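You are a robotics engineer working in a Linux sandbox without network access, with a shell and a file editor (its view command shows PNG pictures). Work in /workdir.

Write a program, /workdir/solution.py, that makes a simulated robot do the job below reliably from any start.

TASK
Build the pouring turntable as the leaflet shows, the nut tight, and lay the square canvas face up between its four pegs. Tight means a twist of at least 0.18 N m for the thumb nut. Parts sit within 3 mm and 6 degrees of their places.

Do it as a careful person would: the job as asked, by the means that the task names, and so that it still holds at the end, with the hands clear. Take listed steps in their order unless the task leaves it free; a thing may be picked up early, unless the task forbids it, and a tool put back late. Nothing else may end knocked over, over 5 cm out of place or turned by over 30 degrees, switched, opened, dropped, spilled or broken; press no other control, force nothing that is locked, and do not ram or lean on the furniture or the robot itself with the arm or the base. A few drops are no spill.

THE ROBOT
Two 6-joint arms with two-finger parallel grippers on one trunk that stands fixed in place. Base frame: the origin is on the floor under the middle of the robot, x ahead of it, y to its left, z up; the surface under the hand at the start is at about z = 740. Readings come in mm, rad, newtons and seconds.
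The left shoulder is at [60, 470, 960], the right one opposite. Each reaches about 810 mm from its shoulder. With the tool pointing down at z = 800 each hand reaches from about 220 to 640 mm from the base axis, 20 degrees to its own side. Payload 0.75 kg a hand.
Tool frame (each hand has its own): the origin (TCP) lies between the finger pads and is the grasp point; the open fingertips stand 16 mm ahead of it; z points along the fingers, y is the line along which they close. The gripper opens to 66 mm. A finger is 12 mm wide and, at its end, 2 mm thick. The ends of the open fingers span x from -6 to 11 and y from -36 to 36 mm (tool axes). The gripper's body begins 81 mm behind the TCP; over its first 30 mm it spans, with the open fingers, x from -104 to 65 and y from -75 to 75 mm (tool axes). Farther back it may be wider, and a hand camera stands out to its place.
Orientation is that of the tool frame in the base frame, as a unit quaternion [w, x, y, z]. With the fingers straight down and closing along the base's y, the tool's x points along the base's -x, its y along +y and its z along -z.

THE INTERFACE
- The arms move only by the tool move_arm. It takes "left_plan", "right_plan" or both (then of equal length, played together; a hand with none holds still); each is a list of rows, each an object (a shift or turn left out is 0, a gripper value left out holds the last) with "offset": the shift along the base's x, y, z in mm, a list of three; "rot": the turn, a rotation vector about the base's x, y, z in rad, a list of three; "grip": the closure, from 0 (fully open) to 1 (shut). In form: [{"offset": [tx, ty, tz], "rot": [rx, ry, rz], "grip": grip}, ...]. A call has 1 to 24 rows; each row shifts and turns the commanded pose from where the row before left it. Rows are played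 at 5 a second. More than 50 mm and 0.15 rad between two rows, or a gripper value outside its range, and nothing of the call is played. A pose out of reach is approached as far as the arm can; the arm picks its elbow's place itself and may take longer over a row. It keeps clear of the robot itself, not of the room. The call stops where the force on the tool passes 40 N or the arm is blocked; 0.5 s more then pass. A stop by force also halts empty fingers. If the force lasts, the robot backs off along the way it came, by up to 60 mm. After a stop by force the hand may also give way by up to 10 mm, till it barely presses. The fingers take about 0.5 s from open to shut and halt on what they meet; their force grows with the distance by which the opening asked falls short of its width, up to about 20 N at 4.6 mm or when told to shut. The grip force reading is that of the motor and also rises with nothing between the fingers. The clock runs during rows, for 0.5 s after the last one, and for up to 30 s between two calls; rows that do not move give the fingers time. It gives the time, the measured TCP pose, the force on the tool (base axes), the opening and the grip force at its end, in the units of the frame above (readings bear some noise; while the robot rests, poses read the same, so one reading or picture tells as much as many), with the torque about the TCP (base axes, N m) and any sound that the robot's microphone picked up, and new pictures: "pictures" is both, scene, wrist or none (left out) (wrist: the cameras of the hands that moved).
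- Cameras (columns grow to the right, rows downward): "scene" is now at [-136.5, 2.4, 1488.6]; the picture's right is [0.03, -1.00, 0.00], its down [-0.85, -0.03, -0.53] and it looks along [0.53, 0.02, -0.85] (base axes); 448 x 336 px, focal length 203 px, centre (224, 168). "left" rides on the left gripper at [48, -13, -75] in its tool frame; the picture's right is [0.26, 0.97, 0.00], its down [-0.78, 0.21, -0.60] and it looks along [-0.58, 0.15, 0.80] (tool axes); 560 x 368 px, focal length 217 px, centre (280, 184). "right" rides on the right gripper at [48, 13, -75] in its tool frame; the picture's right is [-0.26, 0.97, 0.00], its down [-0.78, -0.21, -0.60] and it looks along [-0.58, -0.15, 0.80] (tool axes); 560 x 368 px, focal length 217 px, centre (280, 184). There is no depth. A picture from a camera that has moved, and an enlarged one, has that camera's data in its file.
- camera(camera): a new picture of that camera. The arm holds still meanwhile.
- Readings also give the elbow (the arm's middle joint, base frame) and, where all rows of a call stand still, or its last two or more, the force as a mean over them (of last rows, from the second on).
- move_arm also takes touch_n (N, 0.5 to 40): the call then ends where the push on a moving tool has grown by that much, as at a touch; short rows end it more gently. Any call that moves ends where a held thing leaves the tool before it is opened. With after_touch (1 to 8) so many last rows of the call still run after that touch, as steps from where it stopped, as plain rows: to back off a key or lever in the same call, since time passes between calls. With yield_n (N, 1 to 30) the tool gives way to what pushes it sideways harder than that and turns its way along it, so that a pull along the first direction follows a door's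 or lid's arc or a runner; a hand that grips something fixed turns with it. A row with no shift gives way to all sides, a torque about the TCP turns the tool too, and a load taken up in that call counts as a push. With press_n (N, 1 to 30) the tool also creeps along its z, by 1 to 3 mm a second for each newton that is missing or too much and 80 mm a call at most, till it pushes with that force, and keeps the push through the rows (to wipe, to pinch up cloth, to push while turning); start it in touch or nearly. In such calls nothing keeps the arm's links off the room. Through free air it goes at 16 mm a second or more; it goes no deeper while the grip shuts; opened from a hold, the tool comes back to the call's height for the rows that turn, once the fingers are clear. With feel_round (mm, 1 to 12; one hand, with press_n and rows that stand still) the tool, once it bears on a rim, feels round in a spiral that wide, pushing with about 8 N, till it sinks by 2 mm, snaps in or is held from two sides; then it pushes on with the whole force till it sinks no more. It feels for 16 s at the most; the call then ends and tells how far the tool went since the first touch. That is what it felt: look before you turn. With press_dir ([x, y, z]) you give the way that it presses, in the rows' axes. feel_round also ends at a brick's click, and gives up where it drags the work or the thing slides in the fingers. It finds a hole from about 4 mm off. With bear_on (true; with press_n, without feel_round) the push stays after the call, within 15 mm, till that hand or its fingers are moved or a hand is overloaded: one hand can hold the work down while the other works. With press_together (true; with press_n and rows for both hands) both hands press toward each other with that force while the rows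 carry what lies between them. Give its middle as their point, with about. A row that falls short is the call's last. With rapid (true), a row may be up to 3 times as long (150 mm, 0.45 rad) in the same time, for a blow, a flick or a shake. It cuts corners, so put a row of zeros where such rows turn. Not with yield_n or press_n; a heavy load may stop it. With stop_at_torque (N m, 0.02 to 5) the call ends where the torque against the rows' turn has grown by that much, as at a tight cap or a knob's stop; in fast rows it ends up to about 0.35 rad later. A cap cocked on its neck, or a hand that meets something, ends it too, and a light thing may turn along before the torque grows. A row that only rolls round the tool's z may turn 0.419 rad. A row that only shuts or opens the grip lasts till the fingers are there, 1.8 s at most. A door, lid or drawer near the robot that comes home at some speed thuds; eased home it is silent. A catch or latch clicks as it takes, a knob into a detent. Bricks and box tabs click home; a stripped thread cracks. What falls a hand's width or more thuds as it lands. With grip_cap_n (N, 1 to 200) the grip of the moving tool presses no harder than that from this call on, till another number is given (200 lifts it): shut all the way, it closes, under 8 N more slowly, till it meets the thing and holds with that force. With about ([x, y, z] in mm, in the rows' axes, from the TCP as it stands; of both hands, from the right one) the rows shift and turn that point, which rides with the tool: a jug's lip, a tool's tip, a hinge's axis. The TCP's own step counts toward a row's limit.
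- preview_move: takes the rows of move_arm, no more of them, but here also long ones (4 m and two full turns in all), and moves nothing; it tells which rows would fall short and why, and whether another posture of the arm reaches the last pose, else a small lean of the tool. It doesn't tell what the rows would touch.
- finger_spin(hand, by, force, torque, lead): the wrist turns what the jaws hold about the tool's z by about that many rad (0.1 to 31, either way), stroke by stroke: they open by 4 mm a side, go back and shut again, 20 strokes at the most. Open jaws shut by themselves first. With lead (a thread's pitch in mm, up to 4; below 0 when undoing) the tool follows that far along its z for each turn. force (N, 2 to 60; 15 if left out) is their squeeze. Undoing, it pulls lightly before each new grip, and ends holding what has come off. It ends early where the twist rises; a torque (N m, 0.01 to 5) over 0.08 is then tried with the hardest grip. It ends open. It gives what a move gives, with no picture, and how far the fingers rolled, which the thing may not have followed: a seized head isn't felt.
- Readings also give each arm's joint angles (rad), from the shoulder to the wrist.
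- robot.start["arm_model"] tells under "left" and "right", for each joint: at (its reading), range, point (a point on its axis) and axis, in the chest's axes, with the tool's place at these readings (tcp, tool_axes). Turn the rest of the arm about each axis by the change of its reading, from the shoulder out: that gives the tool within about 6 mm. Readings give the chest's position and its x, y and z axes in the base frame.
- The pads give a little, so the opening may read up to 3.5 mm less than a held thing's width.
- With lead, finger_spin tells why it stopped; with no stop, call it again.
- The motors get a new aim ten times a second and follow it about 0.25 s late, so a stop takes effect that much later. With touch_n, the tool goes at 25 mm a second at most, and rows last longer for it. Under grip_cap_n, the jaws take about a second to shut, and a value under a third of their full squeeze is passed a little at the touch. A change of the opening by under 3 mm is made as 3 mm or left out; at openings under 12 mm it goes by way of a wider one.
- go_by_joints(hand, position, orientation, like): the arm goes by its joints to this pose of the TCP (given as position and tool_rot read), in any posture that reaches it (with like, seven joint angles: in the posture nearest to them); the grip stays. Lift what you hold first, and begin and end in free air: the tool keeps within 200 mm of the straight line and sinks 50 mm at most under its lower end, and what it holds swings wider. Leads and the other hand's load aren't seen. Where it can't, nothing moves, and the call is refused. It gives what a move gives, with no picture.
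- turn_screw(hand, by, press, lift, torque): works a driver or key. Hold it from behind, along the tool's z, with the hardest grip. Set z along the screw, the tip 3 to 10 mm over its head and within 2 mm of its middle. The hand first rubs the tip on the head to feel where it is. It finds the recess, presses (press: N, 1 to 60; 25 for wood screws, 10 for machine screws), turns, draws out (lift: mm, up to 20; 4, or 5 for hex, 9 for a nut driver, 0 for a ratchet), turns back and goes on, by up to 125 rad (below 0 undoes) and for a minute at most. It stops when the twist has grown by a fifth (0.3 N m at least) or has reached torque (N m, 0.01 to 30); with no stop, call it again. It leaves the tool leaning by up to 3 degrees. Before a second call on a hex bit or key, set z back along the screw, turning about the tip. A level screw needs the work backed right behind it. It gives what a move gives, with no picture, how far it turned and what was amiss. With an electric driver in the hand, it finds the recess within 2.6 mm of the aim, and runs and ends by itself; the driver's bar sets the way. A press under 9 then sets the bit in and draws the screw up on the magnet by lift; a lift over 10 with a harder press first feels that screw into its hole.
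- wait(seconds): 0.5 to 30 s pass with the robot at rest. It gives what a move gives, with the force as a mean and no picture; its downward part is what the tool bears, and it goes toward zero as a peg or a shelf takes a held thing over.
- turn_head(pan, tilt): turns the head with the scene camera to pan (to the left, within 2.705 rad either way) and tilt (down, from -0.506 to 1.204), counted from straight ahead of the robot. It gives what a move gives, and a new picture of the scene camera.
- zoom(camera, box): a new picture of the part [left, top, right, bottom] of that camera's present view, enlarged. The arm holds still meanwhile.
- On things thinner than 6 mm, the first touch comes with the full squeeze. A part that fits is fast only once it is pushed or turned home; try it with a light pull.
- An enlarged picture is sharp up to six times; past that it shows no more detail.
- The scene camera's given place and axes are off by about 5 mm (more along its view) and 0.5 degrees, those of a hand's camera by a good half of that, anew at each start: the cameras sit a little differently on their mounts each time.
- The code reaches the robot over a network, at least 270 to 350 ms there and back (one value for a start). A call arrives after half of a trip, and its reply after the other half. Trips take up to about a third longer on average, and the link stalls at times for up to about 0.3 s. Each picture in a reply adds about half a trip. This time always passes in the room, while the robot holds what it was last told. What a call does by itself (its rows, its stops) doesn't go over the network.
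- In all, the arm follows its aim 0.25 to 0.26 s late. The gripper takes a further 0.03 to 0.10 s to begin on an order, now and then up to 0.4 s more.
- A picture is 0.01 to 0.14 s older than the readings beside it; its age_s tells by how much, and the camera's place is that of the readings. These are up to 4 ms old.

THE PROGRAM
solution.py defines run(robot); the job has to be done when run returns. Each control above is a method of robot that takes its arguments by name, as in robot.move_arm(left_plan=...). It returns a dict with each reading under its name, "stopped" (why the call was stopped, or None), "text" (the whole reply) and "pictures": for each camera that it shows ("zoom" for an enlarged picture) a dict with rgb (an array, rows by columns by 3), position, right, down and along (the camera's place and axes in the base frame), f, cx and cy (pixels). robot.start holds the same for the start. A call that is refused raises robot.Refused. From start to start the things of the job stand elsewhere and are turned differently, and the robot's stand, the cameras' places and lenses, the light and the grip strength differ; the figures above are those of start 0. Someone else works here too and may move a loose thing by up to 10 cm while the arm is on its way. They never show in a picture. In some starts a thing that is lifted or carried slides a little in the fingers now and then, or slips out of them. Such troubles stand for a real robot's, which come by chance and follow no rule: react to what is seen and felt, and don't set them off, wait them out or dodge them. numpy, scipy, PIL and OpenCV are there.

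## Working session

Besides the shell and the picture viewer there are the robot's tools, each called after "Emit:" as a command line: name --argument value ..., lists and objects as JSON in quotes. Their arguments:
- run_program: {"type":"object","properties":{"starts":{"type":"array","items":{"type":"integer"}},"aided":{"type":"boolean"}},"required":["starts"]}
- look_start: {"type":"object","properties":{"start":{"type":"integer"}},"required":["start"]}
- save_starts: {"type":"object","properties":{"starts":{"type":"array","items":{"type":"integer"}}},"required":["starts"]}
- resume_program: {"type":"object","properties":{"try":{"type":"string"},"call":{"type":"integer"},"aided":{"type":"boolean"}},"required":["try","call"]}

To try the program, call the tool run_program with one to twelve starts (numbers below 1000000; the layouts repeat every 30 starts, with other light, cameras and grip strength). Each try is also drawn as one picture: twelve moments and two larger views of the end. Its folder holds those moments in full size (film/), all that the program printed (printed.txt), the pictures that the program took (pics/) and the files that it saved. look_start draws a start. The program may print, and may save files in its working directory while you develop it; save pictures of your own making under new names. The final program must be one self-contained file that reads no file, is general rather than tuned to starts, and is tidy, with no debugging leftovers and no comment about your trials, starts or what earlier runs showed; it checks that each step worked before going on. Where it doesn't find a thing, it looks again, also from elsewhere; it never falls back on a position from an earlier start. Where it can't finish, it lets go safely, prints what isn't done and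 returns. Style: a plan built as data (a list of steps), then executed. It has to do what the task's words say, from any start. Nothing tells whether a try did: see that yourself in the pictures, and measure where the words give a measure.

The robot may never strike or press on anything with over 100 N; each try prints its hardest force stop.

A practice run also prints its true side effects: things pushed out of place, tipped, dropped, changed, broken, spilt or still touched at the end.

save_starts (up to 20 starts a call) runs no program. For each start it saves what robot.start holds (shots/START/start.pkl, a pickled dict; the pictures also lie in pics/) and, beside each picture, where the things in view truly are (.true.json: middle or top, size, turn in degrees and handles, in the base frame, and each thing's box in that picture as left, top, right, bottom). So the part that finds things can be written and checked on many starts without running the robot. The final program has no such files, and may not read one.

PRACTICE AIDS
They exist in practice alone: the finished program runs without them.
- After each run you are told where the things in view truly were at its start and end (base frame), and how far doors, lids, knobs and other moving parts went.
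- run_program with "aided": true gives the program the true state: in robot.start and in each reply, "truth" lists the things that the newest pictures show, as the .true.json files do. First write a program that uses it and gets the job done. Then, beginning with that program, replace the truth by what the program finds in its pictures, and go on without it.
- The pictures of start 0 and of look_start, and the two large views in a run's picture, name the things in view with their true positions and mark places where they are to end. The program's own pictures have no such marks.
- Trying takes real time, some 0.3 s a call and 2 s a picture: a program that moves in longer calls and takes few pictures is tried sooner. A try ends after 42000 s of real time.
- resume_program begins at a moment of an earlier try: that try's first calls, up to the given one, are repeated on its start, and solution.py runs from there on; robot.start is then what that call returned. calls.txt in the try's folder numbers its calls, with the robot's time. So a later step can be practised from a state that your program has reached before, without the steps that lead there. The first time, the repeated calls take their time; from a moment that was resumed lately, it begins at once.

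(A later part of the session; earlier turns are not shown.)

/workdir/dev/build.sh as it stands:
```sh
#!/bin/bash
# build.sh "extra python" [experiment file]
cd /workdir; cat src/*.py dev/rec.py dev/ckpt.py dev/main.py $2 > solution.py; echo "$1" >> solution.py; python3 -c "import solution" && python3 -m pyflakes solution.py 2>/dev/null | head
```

```bash
cd /workdir && cat src/70_bench.py
```

```text
# ---------------------------------------------------------------- the bench

# The things in the order in which they are sought, each with what it is laid out on, and how high.
STOCK = [("canvas", None, 40), ("foot", None, 0), ("leaflet", None, 0), ("blue arm", None, 0), ("pink arm", None, 0),
         ("peg block", None, 0), ("washer board", None, 0), ("hub", None, 0), ("bearing", None, 0),
         *[("peg", "peg block", 4)] * 4, ("nut", "washer board", 8), ("washer", "washer board", 16)]
TOPPLERS = ("hub", "peg")
SMALL_PARTS = ("hub", "bearing", "peg", "nut", "washer")
LANDINGS = ("washer board", "peg block", "foot", "pink arm", "blue arm", "canvas")      # what those may fall on
SURE = 0.6      # a fit that is poorer than this needs a closer look

# Where the left hand looks from, mirrored for the right: x, y, yaw, lean.
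LOOKOUTS = [(330, 300, -1.1, 0.0), (300, 200, 0.0, 0.55), (340, 200, 0.9, -0.2), (300, 20, 0.0, 0.55),
            (300, 380, 0.0, 0.55), (450, 300, 1.57, 0.3), (450, 150, 1.57, 0.3), (450, 150, -1.57, 0.3)]


def tool_pose(point, yaw=0.0, lean=0.0):
    """The tool with its pads at a point, turned by yaw and leaning about its closing axis."""
    return pose(t=point) @ turn_z(yaw) @ turn_y(math.pi + lean) @ pose(t=-PAD)


def shows_notch(name, T):
    """Whether a cross arm at this pose has its notch up."""
    return (name == "blue arm") == (tilt(T) < math.pi / 2)


def footprint(thing, T):
    return apply(T, shape_points(thing.shape))


class Room:
    """The things as obstacles, where they are now."""

    def __init__(self, world, skip=(), also=()):
        self.things = [(thing, thing.pose, inverse(thing.pose)) for thing in world.things
                       if thing.known and not thing.makes_way and thing not in skip or thing in also]

    def distances(self, points, within=60.0):
        """From each point to the nearest thing, up to within."""
        least = np.full(len(points), within)
        for thing, T, back in self.things:
            near = ((points - T[:3, 3]) ** 2).sum(1) < (math.hypot(thing.shape.radius, thing.shape.height) + within) ** 2
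            if near.any():
                local = apply(back, points[near])
                least[near] = np.min([least[near]] + [solid.distance(local) for solid in thing.shape.solids], 0)
        return least

    def clearance(self, hand, q, cloud):
        """The room that a hand has to spare at these joint angles."""
        points, margins = cloud
        true = apply(hand.true_pose(q), points)
        spare = np.min([self.distances(true, 40.0), true[:, 2] - TABLE, true[:, 1] - WALL], 0) - margins
        as_read = apply(hand.kinematics.tool(q), points) - (0, 0, TABLE)
        return min(spare.min(), SHAPES["deck"].solids[0].distance(as_read).min() - 3)


class Bench:
    """Keeps track of all that stands on the table, and moves the hands among it."""

    def __init__(self, robot):
        self.robot, self.world = robot, World()
        self.left, self.right = self.hands = [Hand(self.world, robot, side) for side in SIDES]
        head = Frame(self.world, None, np.eye(4), np.zeros(6))
        self.scene = Camera(self.world, robot, "scene", head, np.eye(4), [4, 4, 7, 0.009, 0.009, 0.009])
        self.stock = {Thing(self.world, name, SHAPES[name]): laid_out for name, *laid_out in STOCK}
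        self.deck, self.stand, self.rib, self.stud = (Thing(self.world, name, SHAPES[name])
                                                      for name in ("deck", "stand", "rib", "stud"))
        self.world.put(self.deck, None, shift(z=TABLE), np.zeros(6))
        self.calibrated = False
        self.front = None       # how far ahead the table begins
        self.leads = []         # names and poses of what may be a missing thing
        self.decoys = []        # those at which a close look showed none
        self.suspects = set()   # the things that may have fallen, since a hand was at them or they look amiss
        self.canvas_way = None  # the tool's poses when it had lifted the canvas, and when it gripped it
        self.doubted = {}       # whether a thing that went astray has yet to be seen plainly

    def __getitem__(self, name):
        return self.all(name)[0]

    def all(self, name):
        return [thing for thing in self.stock if thing.name == name]

    def free_hands(self):
        return [hand for hand in self.hands if hand.gripper.makes_way]

    def empty_hands(self):
        return [hand for hand in self.free_hands() if not hand.held]

    def other(self, hand):
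        return self.left if hand is self.right else self.right

    def occupant(self, name, seat):
        return next((thing for thing in self.all(name)
                     if thing.parent is seat.base and apart(thing.local, seat.place) < 10), None)

    def in_block(self, peg):
        return abs(peg.pose[2, 3] - TABLE - 4) < 2.5 and tilt(peg.pose) < 0.1

    def forget(self, thing):
        thing.parent, thing.known = None, False

    def lose(self, thing):
        """Forgets where a thing is, and notes the place under it as the first one to search."""
        self.leads.append((thing.name, shift(z=min(0, TABLE + 60 - thing.pose[2, 3])) @ thing.pose))
        self.forget(thing)

    def is_on_rib(self, T):
        return self.rib.known and np.linalg.norm(T[:3, 3] - apply(self.rib.pose, (0, 0, 8))) < 7

    def is_on_turntable(self, thing):
        return thing.pose[2, 3] > TABLE + 55 and apart(thing.pose, self["foot"].pose) < 115

    def way_out(self, thing, T):
        """The way to lift a thing from this pose, for each mm of height: aslant if the canvas hangs over it."""
        canvas, points = self["canvas"], footprint(thing, T)
        if not canvas.known or T[2, 3] > canvas.pose[2, 3] - 10:
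            return UP
        outward = (T[:3, 3] - canvas.pose[:3, 3]) * (1, 1, 0) / max(apart(T, canvas.pose), 1)
        for way in UP + np.outer((0, 0.8, 1.2, 1.6), outward):
            lifted = np.vstack([points + height * way for height in range(10, 50, 5)])
            if canvas.shape.solids[0].distance(apply(inverse(canvas.pose), lifted)).min() > 6:
                break
        return way

    def misleads(self, name, T):
        return sum(name == other and apart(T, place) < 20 for other, place in self.decoys)

    def missing(self):
        return [thing for thing in self.stock if not thing.known and thing.name != "leaflet"]

    # ------------------------------------------------------------ seeing

    def look(self, hand, *wanted, close_up=False):
        """Takes a picture with a hand's camera; tells how the things fit it."""
        part = None
        if close_up:
            points = np.vstack([footprint(thing, thing.pose) for thing in wanted])
            part = hand.camera.frame_points(points, 30)
        self.view = hand.camera.shoot(part)
        self.world.fit(self.view, hand.gripper)
        return self.study(self.view, wanted)

    def study(self, view, wanted=()):
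        """Fits the known things to a picture, the wanted ones last and with more care."""
        eye = view.camera.pose[:3, 3]
        size = {thing: view.focal * min(thing.shape.radius, 50) / np.linalg.norm(thing.pose[:3, 3] - eye)
                for thing in self.stock if thing.known and thing.name != "leaflet"}
        for thing in size:
            if thing.parent is None:
                self.world.loosen(thing, [0.1, 0.1, 0, 0, 0, 0.001 * bool(thing.shape.period)])
        self.world.align(view, [thing for thing in size if size[thing] > 5])
        others = sorted((thing for thing in size if size[thing] > 9 and thing not in wanted), key=size.get, reverse=True)
        matches = {thing: self.world.fit(view, thing) for thing in others}
        if self["hub"].parent is self["foot"] and view.camera is not self.scene:
            self.world.put(self.stud, self["hub"], np.eye(4), np.zeros(6))
            self.world.loosen(self["hub"], [0.1, 0.1, 0, 0.002, 0.002, 0])
            matches[self.stud] = self.world.fit(view, self.stud)
            self.forget(self.stud)
        return matches | {thing: self.fit_with_care(view, thing) for thing in wanted}

    def fit_with_care(self, view, thing):
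        """Fits a thing, and takes it to have moved a little if it then fits clearly better."""
        plain = self.world.fit(view, thing, commit=False)
        if plain.seen > 0.2 and (plain.score < 0.62 or not plain):
            before = self.world.covariance.copy()
            if any(thing is hand.held for hand in self.hands):
                self.world.loosen(thing, [3, 0.3, 3, 0.02, 0.15, 0.03], inverse(thing.local) @ pose(t=PAD))
            elif thing.parent is None:
                self.world.loosen(thing, [5, 5, 0.5, 0.003, 0.003, 0.1 * bool(thing.shape.period)])
            elif thing.name in (*ARMS, "peg", "canvas"):
                self.let_spin(0.15)
            loose = self.world.fit(view, thing, commit=False)
            if not loose or loose.score < max(0.5, plain.score + 0.08 * bool(plain)):
                self.world.covariance = before
        return self.world.fit(view, thing)

    def let_spin(self, angle):
        """Allows for the turntable having turned by about this much."""
        if self["blue arm"].parent is self["hub"]:
            self.world.loosen(self["blue arm"], [0, 0, 0, 0, 0, angle])

    def level_turntable(self):
        """Takes the turntable, which tips a little under a hand, to stand level again, turned as it is."""
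        for thing in (self[name] for name in ("hub", *ARMS) if self[name].root is self["foot"]):
            self.world.put(thing, thing.parent, shift(z=thing.local[2, 3]) @ turn_z(heading(thing.local)),
                           [0.2, 0.2, 0.15, 0.003, 0.003, 0.006 * bool(thing.shape.period)])
        self.let_spin(0.04)

    def place_at(self, thing, T, level):
        """Takes a thing to be near a pose; level is whether it stands flat there."""
        keyed = bool(thing.shape.period)
        spread = [0.4, 0.003, 0.003, 0.08 * keyed] if level else [1.5 + 3 * keyed, 0.1, 0.1, 0.2]
        middle = pose(t=apply(T, (0, 0, thing.shape.height / 2)))
        self.world.put(thing, None, T, [25, 25, *spread], inverse(T) @ middle)

    def landings(self, thing):
        """What a thing may be on, likeliest first, each with the height at which it is then."""
        name, level = self.stock[thing]
        places = [(self[name] if name else None, TABLE + level), (None, TABLE)]
        if thing.name in SMALL_PARTS:
            places += [(self[other], apply(self[other].pose, (0, 0, SHAPES[other].face[2] - 5 * (other == "foot")))[2])
                       for other in LANDINGS if other == name or thing in self.suspects]
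        elif thing.name in ARMS and thing in self.suspects:
            places += [(None, TABLE + rise) for rise in (8, 18, 29, 41, 54, 66, 76, 86)]
        return [(support, z) for support, z in dict.fromkeys(places) if support is None or support.known]

    def propped_guesses(self, view, arm, z):
        """Poses in which a close picture may show a cross arm on its edge or on other things, at this height."""
        slope = math.asin((z - TABLE - 4) / 100)
        axes = [T @ shift(z=9) @ turn_y(pitch) for T in self.world.candidates(view, arm, z - 2, None)[:1]
                for pitch in ((0, slope, -slope) if slope > 0.1 else (0,)) if z < TABLE + 60]
        return [(T @ turn_x(roll) @ shift(z=-7), False) for T in filter(view.is_near, axes + self.spans(view, arm, z + 7))
                for roll in np.arange(8) * math.pi / 4]

    def spans(self, view, arm, z):
        """How a cross arm's middle line may lie at this height, at any slope, between the ends that a picture shows."""
        rays, eye, options = view.patch_ends(arm.shape.colour), view.camera.pose[:3, 3], []
        for rise in np.linspace(-1, 1, 21) * (z - TABLE - 4) if rays else ():
            a, b = (eye + ray * (z + side * rise - eye[2]) / ray[2] for ray, side in zip(rays, (-1, 1)))
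            (x, y, _), length = b - a, np.linalg.norm(b - a)
            T = pose(t=(a + b) / 2) @ turn_z(math.atan2(y, x)) @ turn_y(-math.asin(2 * rise / length))
            if abs(length - 198) < 14:
                options.append((abs(length - 198) + self.hovering(arm, T @ shift(z=-7)), T))
        return [T for misfit, T in sorted(options, key=lambda option: option[0])[:2] if misfit < 18]

    def hovering(self, arm, T):
        """How far a cross arm at this pose lacks something to bear either of its halves."""
        room, points = Room(self.world, [arm]), lattice((-100, 100, 41), (-15, 15, 4), (0, 14, 3))
        true = apply(T, points)
        gaps = np.minimum(room.distances(true), true[:, 2] - TABLE)
        return max(0, max(gaps[side * points[:, 0] > -6].min() for side in (1, -1)) - 2)

    def guesses(self, view, thing, support, z, former):
        """Poses in which a picture may show a thing at this height, each with whether it lies flat."""
        shape, thing.known = thing.shape, False
        if thing.name in ARMS and z > TABLE:
            return self.propped_guesses(view, thing, z)
        places = self.world.candidates(view, thing, z, support)
        places += [T for T in former if shape.colour in METALS and abs(T[2, 3] - z) < 2 and tilt(T) < 0.1]
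        guesses = [(T, support is not self["foot"]) for T in places]
        yaws = np.arange(0, 6.2, shape.period or math.pi / 6)
        may_lie = thing.name in TOPPLERS or thing in self.suspects
        for angle in shape.rests if may_lie and abs(z - TABLE - 4) > 1 else ():
            rest, on_edge = lying(shape, angle), bool(shape.on_edge) and angle == 1.57
            if on_edge and support is self["canvas"]:       # its stitched edge looks like a ring's rim
                continue
            rise = apply(rest, (0, 0, shape.middle))[2] - (shape.middle if shape.period else shape.face[2])
            guesses += [(shift(z=-rise) @ T @ turn_z(yaw) @ rest, angle == math.pi)
                        for T in self.world.candidates(view, thing, z + rise, support, on_edge)[:2]
                        if view.is_near(T) or thing.name in TOPPLERS or on_edge for yaw in yaws]
        middle = lambda T: apply(inverse(support.pose) @ T, (0, 0, shape.height / 2))[:2]
        return [(T, level) for T, level in guesses if support is None or support.shape.covers(*middle(T), 5)]

    def discover(self, views, thing, former=()):
        """Seeks a thing all over these pictures and at its former poses, and takes the pose that fits best."""
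        wide = 6.5 if thing.name == "hub" else 3        # its colour merges with its shadow
        keyed = bool(thing.shape.period)
        stretch = 3 if thing.name in ARMS and thing in self.suspects else 1     # an end of it may be hidden
        searches = {True: [wide * stretch, wide, 0, 0, 0, 0.04 * keyed],
                    False: [2.5 * stretch, 2.5, 2.5, 0.1, 0.1 - 0.06 * keyed, 0.04 * keyed]}
        half = min(thing.shape.face[:2]) / 2
        core = lattice((-half, half, 3), (-half, half, 3), [max(4, thing.shape.middle)] * 2 + [1])
        most, best, leads = 0.4, None, []
        for support, z in self.landings(thing):
            bearers = [self["hub"], self["washer"]] if z > TABLE + 60 else []
            room = Room(self.world, [support, self.rib, self.stand, self.deck, *bearers]
                        + [other for other in self.stock if other.root is thing])
            is_free = lambda T, overlap: thing.name == "leaflet" or (
                room.distances(footprint(thing, T)).min() > -overlap and room.distances(apply(T, core)).min() > -2)
            for view in views if most <= 0.55 else ():
                for T, level in self.guesses(view, thing, support, z, former):
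                    if not is_free(T, 10):
                        continue
                    self.place_at(thing, T, level)
                    match = self.world.fit(view, thing, searches[level], commit=False)
                    merit = match.score - 0.1 if thing.name == "leaflet" else match.score * math.sqrt(match.seen)
                    merit -= (0.04 if keyed or thing.is_rolled and view.is_near(T) else 0.12) * (not level)
                    merit -= 0.2 * (not view.is_near(T)) * self.misleads(thing.name, T)
                    merit -= 0.12 * (T[0, 3] > 670 and thing.name in SMALL_PARTS)       # the leaflet pictures them
                    if match and thing.name in ARMS and not thing.is_rolled:
                        evidence = self.world.notch_evidence(view, thing, match.pose)
                        evidence *= 1 if shows_notch(thing.name, T) else -1
                        merit += 0.6 * min(0, evidence - 0.2 * (tilt(T) > 1))
                    if match and thing.name in ARMS and not level:
                        merit -= 0.02 * min(self.hovering(thing, match.pose), 10)
                    HYPO.append((thing.name, merit, bool(match), level, z, match.pose))
                    leads.append((merit + 0.1 if match else min(merit, 0.4), T))
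                    faint = thing.name in SMALL_PARTS and merit < SURE and not view.is_near(T)
                    if match and merit > most and not faint and is_free(match.pose, 5):
                        most, best = merit, (view, T, level)
        thing.known = False
        if best:
            seen_in, T, level = best
            dlog('  merit', round(most, 2), 'tilt', round(math.degrees(tilt(T))))
            self.place_at(thing, T, level)
            whole = self.world.fit(seen_in, thing, searches[level]).seen > 0.7
            plain = whole and seen_in.is_near(T)
            for view in views:
                if view is not seen_in:
                    self.world.fit(view, thing)
            self.add_support(thing)
            self.doubted[thing] = most < SURE or (not plain if self.calibrated else keyed and not whole)
            if plain:
                self.decoys = [(name, place) for name, place in self.decoys if name != thing.name or apart(place, T) > 20]
        elif leads:
            first, *others = (T for _, T in sorted(leads, key=lambda lead: -lead[0]))
            second = [T for T in others if apart(T, first) > 80 and len(views) > 2][:1]
            self.leads += [(thing.name, T) for T in [first, *second]]

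    def examine(self, thing):
        """Finds out from close by on what a thing is, and whether it stands or how it lies."""
        T = thing.pose
        self.suspects.add(thing)
        try:
            for _ in range(4):
                hand = self.watch([thing], 125 + 0.5 * thing.shape.radius, self.empty_hands())
                if not self.stop_rolling(hand, thing):
                    break
                T = thing.pose
        except Trouble:
            self.decoys.append((thing.name, T))
            raise
        finally:
            self.forget(thing)
        part = hand.camera.frame_points(footprint(thing, T), 45)
        self.look(hand)
        self.discover([self.view, hand.camera.shoot(part)], thing, [T])
        if not thing.known or apart(thing.pose, T) > 20:
            self.decoys.append((thing.name, T))

    def find_rolling(self, hand, near):
        """Where a peg near this pose is that keeps on moving, and its step from picture to picture; else None."""
        spots, was_moving = hand.camera.shoot().yellow_spots(near), False
        for _ in range(4):
            self.robot.wait(seconds=0.5)
            earlier, spots = spots, hand.camera.shoot().yellow_spots(near)
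            steps = [min((spot - other for other in earlier), key=np.linalg.norm, default=spot) for spot in spots]
            moving = [(spot, step) for spot, step in zip(spots, steps) if 2 < np.linalg.norm(step) < 30]
            dlog('   spots', np.array(spots).round().tolist(), moving)
            if moving and was_moving:
                return max(moving, key=lambda one: np.linalg.norm(one[1]))
            if all(np.linalg.norm(step) <= 2 for step in steps):
                break
            was_moving = bool(moving)
        return None

    def stop_rolling(self, hand, peg):
        """If a peg has fallen over and rolls away, sets the fingertips in its path; tells whether it did."""
        rolling = peg.name == "peg" and not hand.held and self.find_rolling(hand, peg.pose)
        if not rolling:
            return False
        (spot, step), room, cloud = rolling, Room(self.world, [peg]), hand.cloud(0)
        reach, facing = 22 * step / np.linalg.norm(step), heading(hand.tool.pose @ turn_y(math.pi))
        self.place_at(peg, shift(*spot, TABLE), True)
        for count, lean, yaw in itertools.product((6, 5, 4), (0.2, -0.2, 0.5, -0.5), (0, 0.8, -0.8, 1.6, -1.6)):
            stop = np.clip(spot + reach + count * step, (self.front, -548), (790, 548))
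            T = tool_pose((*stop, TABLE + 10), facing + yaw, lean)
            if strain(hand, room, cloud, T) < BARELY:
                dlog('   block', stop, count, lean, yaw)
                self.travel(hand, shift(z=35) @ T, 0)
                hand.go(T, speed=20)
                self.robot.wait(seconds=8)      # till the peg has come to rest against them
                self.place_at(peg, shift(*(stop - reach), TABLE), True)
                hand.rise(45)
                return True
        return False

    def follow_leads(self):
        """Takes a close look at each place that may hold a missing thing."""
        while self.leads:
            name, T = self.leads.pop(0)
            thing = next((thing for thing in self.missing() if thing.name == name), None)
            if thing and self.misleads(name, T) < 2:
                dlog('  lead', name, T[:3, 3].round())
                self.place_at(thing, T, True)
                with contextlib.suppress(Trouble):
                    self.examine(thing)

    def find_turntable(self, views):
        """Finds by its cross arms where the turntable stands, and how far it has turned."""
        foot, blue, search = self["foot"], self["blue arm"], [3, 3, 0, 0, 0, 0.04]
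        arms = [self[name] for name in ARMS if self[name].root is foot]
        before, covariance = self.world.snapshot(), self.world.covariance.copy()
        self.world.loosen(foot, [8, 8, 0, 0, 0, 0])
        self.let_spin(0.1)
        most, best = 0.4, None
        for view, arm in itertools.product(views, arms):
            for T in self.world.candidates(view, arm, arm.pose[2, 3], foot):
                blue.local = blue.local @ turn_z(wrap(heading(T) - heading(arm.pose), math.pi))
                foot.local = shift(*(T[:2, 3] - arm.pose[:2, 3])) @ foot.local
                matches = [self.world.fit(view, one, search, commit=False) for one in arms]
                merit = min(bool(match) * match.score * math.sqrt(match.seen) for match in matches)
                if merit > most:
                    most, best = merit, (view, self.world.snapshot())
                self.world.restore(before)
        dlog('  turntable', round(most, 2), bool(best))
        if best is None:
            self.world.covariance = covariance
            return
        self.world.restore(best[1])
        for arm in arms:
            self.world.fit(best[0], arm, search)

    def add_support(self, thing):
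        """Notes the stand under the canvas and the rib under the washer, which are hard to see."""
        x, y, z = thing.pose[:3, 3]
        if thing.name == "canvas" and z > TABLE + 30 and not self.stand.known:
            yaw = math.pi / 2 + wrap(heading(thing.pose), math.pi / 2)
            self.world.put(self.stand, None, shift(x, y, TABLE) @ turn_z(yaw), np.zeros(6))
        if thing.name == "washer" and abs(z - TABLE - 16) < 3 and not self.rib.known:
            self.world.put(self.rib, None, shift(x, y, z - 8) @ turn_z(heading(self["washer board"].pose)), np.zeros(6))

    def review(self, views):
        """Gives up the places of the things that these pictures do not bear out."""
        matches = [pair for view in views for pair in self.study(view).items()]
        amiss = {thing for thing, match in matches if match.seen > (0.3 if thing.name in ("foot", *ARMS) else 0.7)}
        amiss -= {thing for thing, match in matches if match and match.score > 0.47}
        if self["blue arm"].parent is self["hub"] and amiss & {self["foot"], self["blue arm"]}:
            self.find_turntable(views)
            amiss.discard(self["foot"])
        for thing in self.stock:
            if thing in amiss and thing.parent is None:
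                self.lose(thing)

    def survey(self):
        """Looks over the whole table, with the hands' cameras too while something is missing."""
        self.park_both()
        picture = self.robot.turn_head(pan=0, tilt=1.0)["pictures"]["scene"]
        self.scene.note(camera_pose(picture))
        parts = [self.scene.frame_points([(x, y + aside, TABLE) for x in (210, 720) for aside in (-170, 170)], 0)
                 for y in (300, 0, -300)]
        views = [self.scene.shoot(part) for part in parts]
        self.review(views)
        for thing in self.stock:
            if not thing.known:
                self.discover(views, thing)
        if not self.calibrated:
            for hand, (lookout, gap) in itertools.product(self.hands, zip(LOOKOUTS, (66, 35, 15))):
                self.look_out(hand, *lookout, gap)
            self.front, self.calibrated = self.scene.view_of(picture).table_front(), True
            dlog('  front', self.front)
        self.follow_leads()
        for hand, lookout in itertools.product(self.empty_hands(), LOOKOUTS[1:]):
            if self.missing():
                self.look_out(hand, *lookout, hand.OPEN)
                self.follow_leads()
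        self.park_both()

    def look_out(self, hand, x, y, yaw, lean, gap):
        T = tool_pose((x, y * hand.sign, 920), yaw * hand.sign, lean)
        if hand.joints_for(T) is not None:
            self.make_way(hand)
            self.travel(hand, T, gap)
            self.look(hand)
            for thing in self.missing():
                self.discover([self.view], thing)

    def watch(self, things, distance, hands):
        """Brings the best of these hands to where its camera sees the things."""
        hand, where = plan_view(self, hands, things, distance)
        self.make_way(hand)
        self.travel(hand, where, hand.OPEN)
        return hand

    # ------------------------------------------------------------ moving

    def travel(self, hand, goal, gap=None):
        """Takes a hand to a pose through free air, no higher and no farther round than is needed."""
        here, start, end = hand.tool.pose, hand.arm.q, hand.joints_for(goal)
        if end is None:
            raise Trouble(f"the {hand.side} hand does not reach there")
        room = Room(self.world, [hand.held], [self.other(hand).gripper])
        cloud = hand.cloud(max(hand.arm.gap, gap or 0), hand.held)
        enough = min(12, *(room.clearance(hand, q, cloud) - 1 for q in (start, end)))
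        best, most = None, min(enough, 0) - 2
        for (out, back), rise in itertools.product(((0, 0), (0, 90), (90, 0)), (0, 25, 50, 80, 120, 170)):
            ends = here @ shift(z=-out), goal @ shift(z=-back)
            top = max(T[2, 3] for T in ends) + rise
            up, over = (shift(z=top - T[2, 3]) @ T for T in ends)
            stops = [q for q in map(hand.joints_toward, [ends[0]] * bool(out) + [up, over] + [ends[1]] * bool(back))
                     if q is not None]
            way = [q for a, b in itertools.pairwise([start, *stops, end])
                   for q in np.linspace(a, b, 2 + int(np.abs(b - a).max() / 0.04))[1:]]
            spare = min(room.clearance(hand, q, cloud) for q in way)
            if spare > most:
                best, most = stops, spare
            if most >= enough:
                break
        if best is None:
            raise NoWay(f"no free way for the {hand.side} hand")
        hand.follow([q for q in best for _ in range(2)] + [end], gap=gap)

    def make_way(self, hand):
        """Parks the other hand, unless it is busy; this one first if it bars the way."""
        if self.other(hand).gripper.makes_way:
            try:
                self.park(self.other(hand))
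            except NoWay:
                self.park(hand)
                self.park(self.other(hand))

    def park_both(self):
        self.make_way(self.right)
        self.park(self.right)

    def park(self, hand):
        """Takes a hand out of the way; with the canvas, which is kept level, back to where it lifted it."""
        goal = self.canvas_way[0] if hand.held is self["canvas"] else tool_pose((330, 450 * hand.sign, 970))
        if np.linalg.norm(hand.tool.pose[:3, 3] - goal[:3, 3]) > 50:
            self.travel(hand, goal)
```

```bash
cd /workdir && cat src/90_plan.py && cat dev/sum.sh
```

```text
# ---------------------------------------------------------------- the job

@dataclass
class Step:
    """One step of the job; if it places a part, with the part that bears it and its seat there."""
    what: str
    skill: object
    part: str = ""
    base: str = ""
    seat: Seat = None

    def seat_on(self, bench):
        return replace(self.seat, base=bench[self.base])

    def carry_out(self, builder):
        self.skill(builder, *((self.part, self.seat_on(builder.bench)) if self.part else ()))

    def holds(self, bench):
        return not self.part or bench.occupant(self.part, self.seat_on(bench)) is not None


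# A push on a cross arm's end tips the hub on its spindle; this is that motion, seen from the end hole.
TIPPING = shift(-70, 0, -21) @ turn_y(0.095) @ shift(70, 0, 21)

HUB_SEAT = Seat(None, shift(z=41), depth=21, home=14)
NUT_SEAT = Seat(None, shift(z=44), depth=7)

PLAN = [
    Step("find the parts", Builder.find_parts),
    Step("put the thrust bearing on the spindle", Builder.mount, "bearing", "foot",
         Seat(None, shift(z=30), depth=32, home=25)),
    Step("put the hub on the spindle", Builder.mount, "hub", "foot", HUB_SEAT),
    Step("slide the foot within reach of both hands", Builder.slide_foot, "hub", "foot", HUB_SEAT),
    Step("put the blue arm on the stud", Builder.mount, "blue arm", "hub",
         Seat(None, shift(z=28) @ turn_z(0.45), depth=23, home=14, turns=QUARTER_TURNS)),
    Step("put the pink arm across it", Builder.mount, "pink arm", "blue arm",
         Seat(None, turn_z(math.pi / 2), depth=16, home=4, turns=HALF_TURNS)),
    Step("put the washer on the stud", Builder.mount, "washer", "hub",
         Seat(None, shift(z=42), depth=9, home=7, drop=6, leeway=3)),
    Step("set the thumb nut on the stud", Builder.set_on_stud, "nut", "hub", NUT_SEAT),
    Step("screw the thumb nut tight", Builder.tighten, "nut", "hub", NUT_SEAT),
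    *[Step(f"put a peg into the {which} hole of the {arm}", Builder.mount, "peg", arm,
           Seat(None, end @ shift(HOLE_REACH, 0, 2), depth=12, home=6.5, slack=1.4, push=18, give=TIPPING))
      for arm in ARMS for which, end in zip(("first", "second"), HALF_TURNS[::-1])],
    Step("lay the canvas between the pegs", Builder.lay_canvas, "canvas", "blue arm",
         Seat(None, shift(z=26), depth=14, turns=QUARTER_TURNS)),
]
TRIES = 8       # for each step


def run(robot):
    builder, mishaps = Builder(robot), (Trouble, robot.Refused, np.linalg.LinAlgError)
    finished, failures, unsure = set(), [0] * len(PLAN), False
    while pending := [n for n, step in enumerate(PLAN) if n not in finished or not step.holds(builder.bench)]:
        n = pending[0]
        if failures[n] == TRIES:
            with contextlib.suppress(*mishaps):
                builder.clear_hands()
            print("Not done:", "; ".join(PLAN[n].what for n in pending))
            return
        try:
            if unsure:
                dlog('== recover')
                builder.clear_hands(keep=PLAN[n].part if failures[n] < 2 or PLAN[n].part == "canvas" else "")
                builder.find_parts()
                unsure = False
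                continue
            dlog('==', PLAN[n].what, PLAN[n].part)
            finished.discard(n)
            PLAN[n].carry_out(builder)
            finished.add(n)
        except mishaps as mishap:
            dlog('!! TROUBLE', mishap)
            print(f"Trying to {PLAN[n].what}: {mishap}.")
            failures[n] += 1
            unsure = True
    print("The turntable is built and the canvas lies on it.")
#!/bin/bash
# sum.sh run : steps with troubles
for d in /workdir/runs/$1_start*; do echo "## $(basename $d): strokes $(grep -c '   stroke' $d/log.txt), press downs $(grep -c '^press down' $d/log.txt), felt $(grep -c '   felt' $d/log.txt)"
awk '/^== / && !/recover/{s=substr($0,4,40)} /^#[0-9]+/{c=$1} /TROUBLE|Error/{print "  " c " [" s "] " $0} /STOPPED/ && !/sank|twist|torque/{print "  " substr($0,1,110)} /^(relay|drag|shove)/{print "  " c " " $0}' $d/log.txt | cut -c1-190 | uniq | head -${2:-14}; done
```

```bash
cd /workdir && bash dev/build.sh "OVERLAY=False;UPTO=3" && tail -3 solution.py && cat dev/main.py
```

```text
        dlog(traceback.format_exc());print('CRASH',repr(e))
    finally: print('cpu %.0f'%(_time.process_time()-t0));robot.save()
OVERLAY=False;UPTO=3
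_run=run
RESUME=None;EXPERIMENT=None;UPTO=99
def run(robot):
    import traceback,glob
    global CALL0
    robot=Rec(robot);t0=_time.process_time()
    try:
        first=0
        if RESUME:
            file,=glob.glob('/workdir/runs/%s/state_%d_%s.pkl'%(RESUME+('*',))[:3]);first=int(file[:-4].split('_')[-1]);CALL0=RESUME[1]
            loaded=ckpt_load(robot,file);Builder.__init__=lambda s,r:s.__dict__.update(loaded.__dict__)
        PLAN[:]=PLAN[first:UPTO]
        EXPERIMENT(Builder(robot)) if EXPERIMENT else _run(robot)
    except Exception as e:
        dlog(traceback.format_exc());print('CRASH',repr(e))
    finally: print('cpu %.0f'%(_time.process_time()-t0));robot.save()
```

Emit:
run_program --starts '[184,1024,1054,1084,1114,1144]' --aided true

```text
start 184: the program ran to its end; ended at 190 s after 112 calls; force stops 0; side effects: none; picture: runs/107_start184/film.png
truly, at the start (base frame, mm): spindle foot middle [299.0, 42.0, 771.0], turned 170.0 degrees; thrust bearing middle [209.0, 186.0, 745.0], turned -177.0 degrees; turntable hub middle [427.0, 100.0, 765.0], turned -170.0 degrees; blue cross arm middle [280.0, -203.0, 747.0], turned -84.0 degrees; steel washer middle [480.0, -96.0, 757.0], turned -86.0 degrees; canvas peg middle [360.0, -123.0, 763.0], turned -94.0 degrees; canvas peg middle [356.0, -178.0, 763.0], turned -94.0 degrees; canvas peg middle [352.0, -233.0, 763.0], turned -94.0 degrees; square blank canvas middle [415.0, 253.0, 788.0], turned -115.0 degrees; thumb nut middle [474.0, -170.0, 753.0], turned 104.0 degrees; washer board middle [482.0, -126.0, 748.0], turned -86.0 degrees; peg block middle [354.0, -205.0, 748.0], turned -94.0 degrees; leaflet middle [676.0, 50.0, 873.0], turned -75.0 degrees
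truly, at the end (base frame, mm): spindle foot middle [241.0, 73.0, 771.0], turned 170.0 degrees; turntable hub middle [241.0, 73.0, 806.0], turned -154.0 degrees; blue cross arm middle [280.0, -203.0, 747.0], turned -84.0 degrees; pink cross arm middle [199.0, -171.0, 747.0], turned -97.0 degrees; steel washer middle [480.0, -96.0, 757.0], turned -86.0 degrees; canvas peg middle [360.0, -123.0, 763.0], turned -94.0 degrees; canvas peg middle [356.0, -178.0, 763.0], turned -94.0 degrees; canvas peg middle [352.0, -233.0, 763.0], turned -94.0 degrees; canvas peg middle [315.0, -346.0, 759.0], turned 127.0 degrees; square blank canvas middle [415.0, 253.0, 788.0], turned -115.0 degrees; thumb nut middle [474.0, -170.0, 753.0], turned 104.0 degrees; canvas stand block middle [415.0, 253.0, 760.0], turned -115.0 degrees; peg block middle [354.0, -205.0, 748.0], turned -94.0 degrees; washer board middle [482.0, -126.0, 748.0], turned -86.0 degrees; leaflet middle [676.0, 50.0, 873.0], turned -75.0 degrees
Trying to put the thrust bearing on the spindle: the foot is not where it should be.
The turntable is built and the canvas lies on it.
cpu 19

start 1024: the program ran to its end; ended at 155 s after 96 calls; force stops 0; side effects: none; picture: runs/107_start1024/film.png
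truly, at the start (base frame, mm): spindle foot middle [299.0, 42.0, 771.0], turned 170.0 degrees; turntable hub middle [427.0, 100.0, 765.0], turned -170.0 degrees; blue cross arm middle [280.0, -203.0, 747.0], turned -84.0 degrees; steel washer middle [480.0, -96.0, 757.0], turned -86.0 degrees; canvas peg middle [360.0, -123.0, 763.0], turned -94.0 degrees; canvas peg middle [356.0, -178.0, 763.0], turned -94.0 degrees; canvas peg middle [351.0, -233.0, 763.0], turned -94.0 degrees; canvas peg middle [315.0, -346.0, 759.0], turned 127.0 degrees; square blank canvas middle [415.0, 252.0, 788.0], turned -115.0 degrees; thumb nut middle [474.0, -170.0, 753.0], turned 104.0 degrees; peg block middle [354.0, -206.0, 748.0], turned -94.0 degrees; washer board middle [482.0, -126.0, 748.0], turned -86.0 degrees; leaflet middle [676.0, 50.0, 873.0], turned -75.0 degrees
truly, at the end (base frame, mm): spindle foot middle [299.0, 42.0, 771.0], turned 170.0 degrees; turntable hub middle [299.0, 43.0, 806.0], turned -169.0 degrees; blue cross arm middle [280.0, -203.0, 747.0], turned -84.0 degrees; pink cross arm middle [199.0, -171.0, 747.0], turned -97.0 degrees; steel washer middle [480.0, -96.0, 757.0], turned -86.0 degrees; canvas peg middle [360.0, -123.0, 763.0], turned -94.0 degrees; canvas peg middle [356.0, -178.0, 763.0], turned -94.0 degrees; canvas peg middle [351.0, -233.0, 763.0], turned -94.0 degrees; canvas peg middle [315.0, -346.0, 759.0], turned 127.0 degrees; square blank canvas middle [415.0, 252.0, 788.0], turned -115.0 degrees; thumb nut middle [474.0, -170.0, 753.0], turned 104.0 degrees; washer board middle [482.0, -126.0, 748.0], turned -86.0 degrees; peg block middle [354.0, -206.0, 748.0], turned -94.0 degrees; leaflet middle [676.0, 50.0, 873.0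], turned -75.0 degrees
The turntable is built and the canvas lies on it.
cpu 19

start 1054: the program ran to its end; ended at 175 s after 104 calls; force stops 0; side effects: none; picture: runs/107_start1054/film.png
truly, at the start (base frame, mm): spindle foot middle [299.0, 42.0, 771.0], turned 170.0 degrees; thrust bearing middle [209.0, 186.0, 745.0], turned -177.0 degrees; turntable hub middle [427.0, 100.0, 765.0], turned -170.0 degrees; blue cross arm middle [280.0, -203.0, 747.0], turned -84.0 degrees; steel washer middle [480.0, -96.0, 757.0], turned -86.0 degrees; canvas peg middle [360.0, -123.0, 763.0], turned -94.0 degrees; canvas peg middle [356.0, -178.0, 763.0], turned -94.0 degrees; canvas peg middle [351.0, -233.0, 763.0], turned -94.0 degrees; canvas peg middle [315.0, -346.0, 759.0], turned 127.0 degrees; square blank canvas middle [415.0, 252.0, 788.0], turned -115.0 degrees; thumb nut middle [474.0, -170.0, 753.0], turned 104.0 degrees; washer board middle [482.0, -126.0, 748.0], turned -86.0 degrees; peg block middle [354.0, -206.0, 748.0], turned -94.0 degrees; leaflet middle [676.0, 50.0, 873.0], turned -75.0 degrees
truly, at the end (base frame, mm): spindle foot middle [299.0, 42.0, 771.0], turned 170.0 degrees; turntable hub middle [299.0, 43.0, 806.0], turned -169.0 degrees; blue cross arm middle [280.0, -203.0, 747.0], turned -84.0 degrees; pink cross arm middle [199.0, -171.0, 747.0], turned -97.0 degrees; steel washer middle [480.0, -96.0, 757.0], turned -86.0 degrees; canvas peg middle [360.0, -123.0, 763.0], turned -94.0 degrees; canvas peg middle [356.0, -178.0, 763.0], turned -94.0 degrees; canvas peg middle [351.0, -233.0, 763.0], turned -94.0 degrees; canvas peg middle [315.0, -346.0, 759.0], turned 127.0 degrees; square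 blank canvas middle [415.0, 252.0, 788.0], turned -115.0 degrees; thumb nut middle [474.0, -170.0, 753.0], turned 104.0 degrees; washer board middle [482.0, -126.0, 748.0], turned -86.0 degrees; peg block middle [354.0, -206.0, 748.0], turned -94.0 degrees; leaflet middle [676.0, 50.0, 873.0], turned -75.0 degrees
The turntable is built and the canvas lies on it.
cpu 18

start 1084: the program ran to its end; ended at 163 s after 94 calls; force stops 0; side effects: none; picture: runs/107_start1084/film.png
truly, at the start (base frame, mm): spindle foot middle [299.0, 42.0, 771.0], turned 170.0 degrees; thrust bearing middle [209.0, 186.0, 745.0], turned -177.0 degrees; turntable hub middle [427.0, 100.0, 765.0], turned -170.0 degrees; blue cross arm middle [280.0, -203.0, 747.0], turned -84.0 degrees; steel washer middle [480.0, -96.0, 757.0], turned -86.0 degrees; canvas peg middle [360.0, -123.0, 763.0], turned -94.0 degrees; canvas peg middle [356.0, -178.0, 763.0], turned -94.0 degrees; canvas peg middle [352.0, -233.0, 763.0], turned -94.0 degrees; canvas peg middle [315.0, -346.0, 759.0], turned 127.0 degrees; square blank canvas middle [415.0, 253.0, 788.0], turned -115.0 degrees; thumb nut middle [474.0, -170.0, 753.0], turned 104.0 degrees; washer board middle [482.0, -126.0, 748.0], turned -86.0 degrees; peg block middle [354.0, -205.0, 748.0], turned -94.0 degrees; leaflet middle [676.0, 50.0, 873.0], turned -75.0 degrees
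truly, at the end (base frame, mm): spindle foot middle [299.0, 42.0, 771.0], turned 170.0 degrees; turntable hub middle [299.0, 43.0, 806.0], turned -171.0 degrees; blue cross arm middle [280.0, -203.0, 747.0], turned -84.0 degrees; pink cross arm middle [199.0, -171.0, 747.0], turned -97.0 degrees; steel washer middle [480.0, -96.0, 757.0], turned -86.0 degrees; canvas peg middle [360.0, -123.0, 763.0], turned -94.0 degrees; canvas peg middle [356.0, -178.0, 763.0], turned -94.0 degrees; canvas peg middle [352.0, -233.0, 763.0], turned -94.0 degrees; canvas peg middle [315.0, -346.0, 759.0], turned 127.0 degrees; square blank canvas middle [415.0, 253.0, 788.0], turned -115.0 degrees; thumb nut middle [474.0, -170.0, 753.0], turned 104.0 degrees; washer board middle [482.0, -126.0, 748.0], turned -86.0 degrees; peg block middle [354.0, -205.0, 748.0], turned -94.0 degrees; leaflet middle [676.0, 50.0, 873.0], turned -75.0 degrees
The turntable is built and the canvas lies on it.
cpu 19

start 1114: the program ran to its end; ended at 174 s after 107 calls; force stops 0; side effects: none; picture: runs/107_start1114/film.png
truly, at the start (base frame, mm): spindle foot middle [299.0, 42.0, 771.0], turned 170.0 degrees; thrust bearing middle [209.0, 186.0, 745.0], turned -177.0 degrees; turntable hub middle [427.0, 100.0, 765.0], turned -170.0 degrees; blue cross arm middle [280.0, -203.0, 747.0], turned -84.0 degrees; canvas peg middle [360.0, -123.0, 763.0], turned -94.0 degrees; canvas peg middle [356.0, -178.0, 763.0], turned -94.0 degrees; canvas peg middle [352.0, -233.0, 763.0], turned -94.0 degrees; canvas peg middle [315.0, -346.0, 759.0], turned 127.0 degrees; square blank canvas middle [415.0, 253.0, 788.0], turned -115.0 degrees; thumb nut middle [474.0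, -170.0, 753.0], turned 104.0 degrees; washer board middle [482.0, -126.0, 748.0], turned -86.0 degrees; peg block middle [354.0, -205.0, 748.0], turned -94.0 degrees; leaflet middle [676.0, 50.0, 873.0], turned -75.0 degrees
truly, at the end (base frame, mm): spindle foot middle [299.0, 42.0, 771.0], turned 170.0 degrees; turntable hub middle [299.0, 43.0, 806.0], turned -169.0 degrees; blue cross arm middle [280.0, -203.0, 747.0], turned -84.0 degrees; pink cross arm middle [199.0, -171.0, 747.0], turned -97.0 degrees; steel washer middle [480.0, -96.0, 757.0], turned -86.0 degrees; canvas peg middle [360.0, -123.0, 763.0], turned -94.0 degrees; canvas peg middle [356.0, -178.0, 763.0], turned -94.0 degrees; canvas peg middle [352.0, -233.0, 763.0], turned -94.0 degrees; canvas peg middle [315.0, -346.0, 759.0], turned 127.0 degrees; square blank canvas middle [415.0, 253.0, 788.0], turned -115.0 degrees; thumb nut middle [474.0, -170.0, 753.0], turned 104.0 degrees; washer board middle [482.0, -126.0, 748.0], turned -86.0 degrees; peg block middle [354.0, -205.0, 748.0], turned -94.0 degrees; leaflet middle [676.0, 50.0, 873.0], turned -75.0 degrees
The turntable is built and the canvas lies on it.
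cpu 19

start 1144: the program ran to its end; ended at 224 s after 113 calls; force stops 0; side effects: none; picture: runs/107_start1144/film.png
truly, at the start (base frame, mm): spindle foot middle [299.0, 42.0, 771.0], turned 170.0 degrees; thrust bearing middle [209.0, 186.0, 745.0], turned -177.0 degrees; turntable hub middle [427.0, 100.0, 765.0], turned -170.0 degrees; blue cross arm middle [280.0, -203.0, 747.0], turned -84.0 degrees; steel washer middle [480.0, -96.0, 757.0], turned -86.0 degrees; canvas peg middle [360.0, -123.0, 763.0], turned -94.0 degrees; canvas peg middle [356.0, -178.0, 763.0], turned -94.0 degrees; canvas peg middle [351.0, -233.0, 763.0], turned -94.0 degrees; canvas peg middle [315.0, -346.0, 759.0], turned 127.0 degrees; square blank canvas middle [415.0, 252.0, 788.0], turned -115.0 degrees; thumb nut middle [474.0, -170.0, 753.0], turned 104.0 degrees; peg block middle [354.0, -206.0, 748.0], turned -94.0 degrees; washer board middle [482.0, -126.0, 748.0], turned -86.0 degrees; leaflet middle [676.0, 50.0, 873.0], turned -75.0 degrees
truly, at the end (base frame, mm): spindle foot middle [299.0, 42.0, 771.0], turned 170.0 degrees; turntable hub middle [298.0, 42.0, 806.0], turned -179.0 degrees; blue cross arm middle [280.0, -203.0, 747.0], turned -84.0 degrees; pink cross arm middle [199.0, -171.0, 747.0], turned -97.0 degrees; steel washer middle [480.0, -96.0, 757.0], turned -86.0 degrees; canvas peg middle [360.0, -123.0, 763.0], turned -94.0 degrees; canvas peg middle [356.0, -178.0, 763.0], turned -94.0 degrees; canvas peg middle [351.0, -233.0, 763.0], turned -94.0 degrees; canvas peg middle [315.0, -346.0, 759.0], turned 127.0 degrees; square blank canvas middle [415.0, 252.0, 788.0], turned -115.0 degrees; thumb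 nut middle [474.0, -170.0, 753.0], turned 104.0 degrees; washer board middle [482.0, -126.0, 748.0], turned -86.0 degrees; peg block middle [354.0, -206.0, 748.0], turned -94.0 degrees; leaflet middle [676.0, 50.0, 873.0], turned -75.0 degrees
Trying to put the hub on the spindle: the hub is not where it should be.
The turntable is built and the canvas lies on it.
cpu 28
```

```bash
cd /workdir && ls runs | tail -20 && bash dev/sum.sh 107 && for d in runs/107_start*; do echo "## $d"; grep -nE "^==|TROUBLE|lead|merit|found|front" $d/log.txt | head -50 | cut -c1-120 | tr '\n' ';'; echo; done
```

```text
101_start177
101_start178
101_start179
102_start180
102_start181
102_start182
102_start183
102_start184
102_start185
102_start186
102_start187
102_start188
102_start189
103_start184
107_start1024
107_start1054
107_start1084
107_start1114
107_start1144
107_start184
## 107_start1024: strokes 0, press downs 0, felt 0
## 107_start1054: strokes 0, press downs 0, felt 0
## 107_start1084: strokes 0, press downs 0, felt 0
## 107_start1114: strokes 0, press downs 0, felt 0
## 107_start1144: strokes 0, press downs 0, felt 1
  #67 [put the hub on the spindle hub] !! TROUBLE the hub is not where it should be
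## 107_start184: strokes 0, press downs 0, felt 0
  #40 [put the thrust bearing on the spindle be] !! TROUBLE the foot is not where it should be
## runs/107_start1024
1:== find the parts ;5:  merit 0.91 tilt 0;7:  merit 0.57 tilt 0;9:  merit 0.81 tilt 0;11:  merit 0.79 tilt 0;14:  merit 0.83 tilt 0;16:  merit 0.8 tilt 0;18:  merit 0.76 tilt 0;21:  merit 0.7 tilt 0;23:  merit 0.69 tilt 0;25:  merit 0.68 tilt 0;27:  merit 0.73 tilt 0;29:  merit 0.71 tilt 0;31:  merit 0.73 tilt 0;35:  merit 0.86 tilt 0;42:  merit 0.57 tilt 0;46:  front 224;47:== put the thrust bearing on the spindle bearing;60:== put the hub on the spindle hub;62:  merit 0.71 tilt 0;
## runs/107_start1054
1:== find the parts ;5:  merit 0.92 tilt 0;7:  merit 0.61 tilt 0;9:  merit 0.83 tilt 0;12:  merit 0.85 tilt 0;15:  merit 0.85 tilt 0;17:  merit 0.83 tilt 0;19:  merit 0.83 tilt 0;22:  merit 0.73 tilt 0;24:  merit 0.71 tilt 0;26:  merit 0.7 tilt 0;28:  merit 0.75 tilt 0;30:  merit 0.76 tilt 0;32:  merit 0.77 tilt 0;36:  merit 0.88 tilt 0;43:  merit 0.53 tilt 0;49:  front 220;50:== put the thrust bearing on the spindle bearing;63:== put the hub on the spindle hub;65:  merit 0.77 tilt 0;
## runs/107_start1084
1:== find the parts ;5:  merit 0.92 tilt 0;7:  merit 0.66 tilt 0;9:  merit 0.84 tilt 0;12:  merit 0.86 tilt 0;15:  merit 0.86 tilt 0;17:  merit 0.84 tilt 0;19:  merit 0.84 tilt 0;22:  merit 0.76 tilt 0;24:  merit 0.74 tilt 0;26:  merit 0.74 tilt 0;28:  merit 0.75 tilt 0;30:  merit 0.75 tilt 0;32:  merit 0.76 tilt 0;36:  merit 0.87 tilt 0;43:  merit 0.63 tilt 0;47:  front 224;48:== put the thrust bearing on the spindle bearing;61:== put the hub on the spindle hub;63:  merit 0.77 tilt 0;
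## runs/107_start1114
1:== find the parts ;5:  merit 0.9 tilt 0;7:  merit 0.69 tilt 0;9:  merit 0.84 tilt 0;14:  merit 0.87 tilt 0;17:  merit 0.87 tilt 0;19:  merit 0.86 tilt 0;21:  merit 0.85 tilt 0;24:  merit 0.75 tilt 0;26:  merit 0.75 tilt 0;28:  merit 0.74 tilt 0;30:  merit 0.75 tilt 0;32:  merit 0.79 tilt 0;34:  merit 0.8 tilt 0;38:  merit 0.87 tilt 0;45:  merit 0.55 tilt 0;51:  front 224;52:== put the thrust bearing on the spindle bearing;65:== put the hub on the spindle hub;67:  merit 0.74 tilt 0;
## runs/107_start1144
1:== find the parts ;5:  merit 0.9 tilt 0;7:  merit 0.6 tilt 0;9:  merit 0.83 tilt 0;12:  merit 0.82 tilt 0;15:  merit 0.84 tilt 0;17:  merit 0.82 tilt 0;19:  merit 0.78 tilt 0;22:  merit 0.74 tilt 0;24:  merit 0.73 tilt 0;26:  merit 0.71 tilt 0;28:  merit 0.73 tilt 0;30:  merit 0.69 tilt 0;32:  merit 0.72 tilt 0;36:  merit 0.88 tilt 0;43:  merit 0.62 tilt 0;47:  front 222;48:== put the thrust bearing on the spindle bearing;61:== put the hub on the spindle hub;63:  merit 0.76 tilt 0;68:  merit 0.59 tilt 0;70:!! TROUBLE the hub is not where it should be;71:== recover;75:== put the hub on the spindle hub;77:  merit 0.65 tilt 0;
## runs/107_start184
1:== find the parts ;5:  merit 0.91 tilt 0;7:  merit 0.51 tilt 0;9:  merit 0.83 tilt 0;13:  merit 0.82 tilt 0;16:  merit 0.85 tilt 0;18:  merit 0.83 tilt 0;20:  merit 0.8 tilt 0;23:  merit 0.73 tilt 0;25:  merit 0.73 tilt 0;27:  merit 0.71 tilt 0;29:  merit 0.73 tilt 0;31:  merit 0.75 tilt 0;33:  merit 0.73 tilt 0;37:  merit 0.87 tilt 0;44:  merit 0.49 tilt 0;48:  front 220;49:== put the thrust bearing on the spindle bearing;57:!! TROUBLE the foot is not where it should be;58:== recover;62:  merit 0.5 tilt 0;64:== put the thrust bearing on the spindle bearing;73:== put the hub on the spindle hub;75:  merit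 0.75 tilt 0;
```

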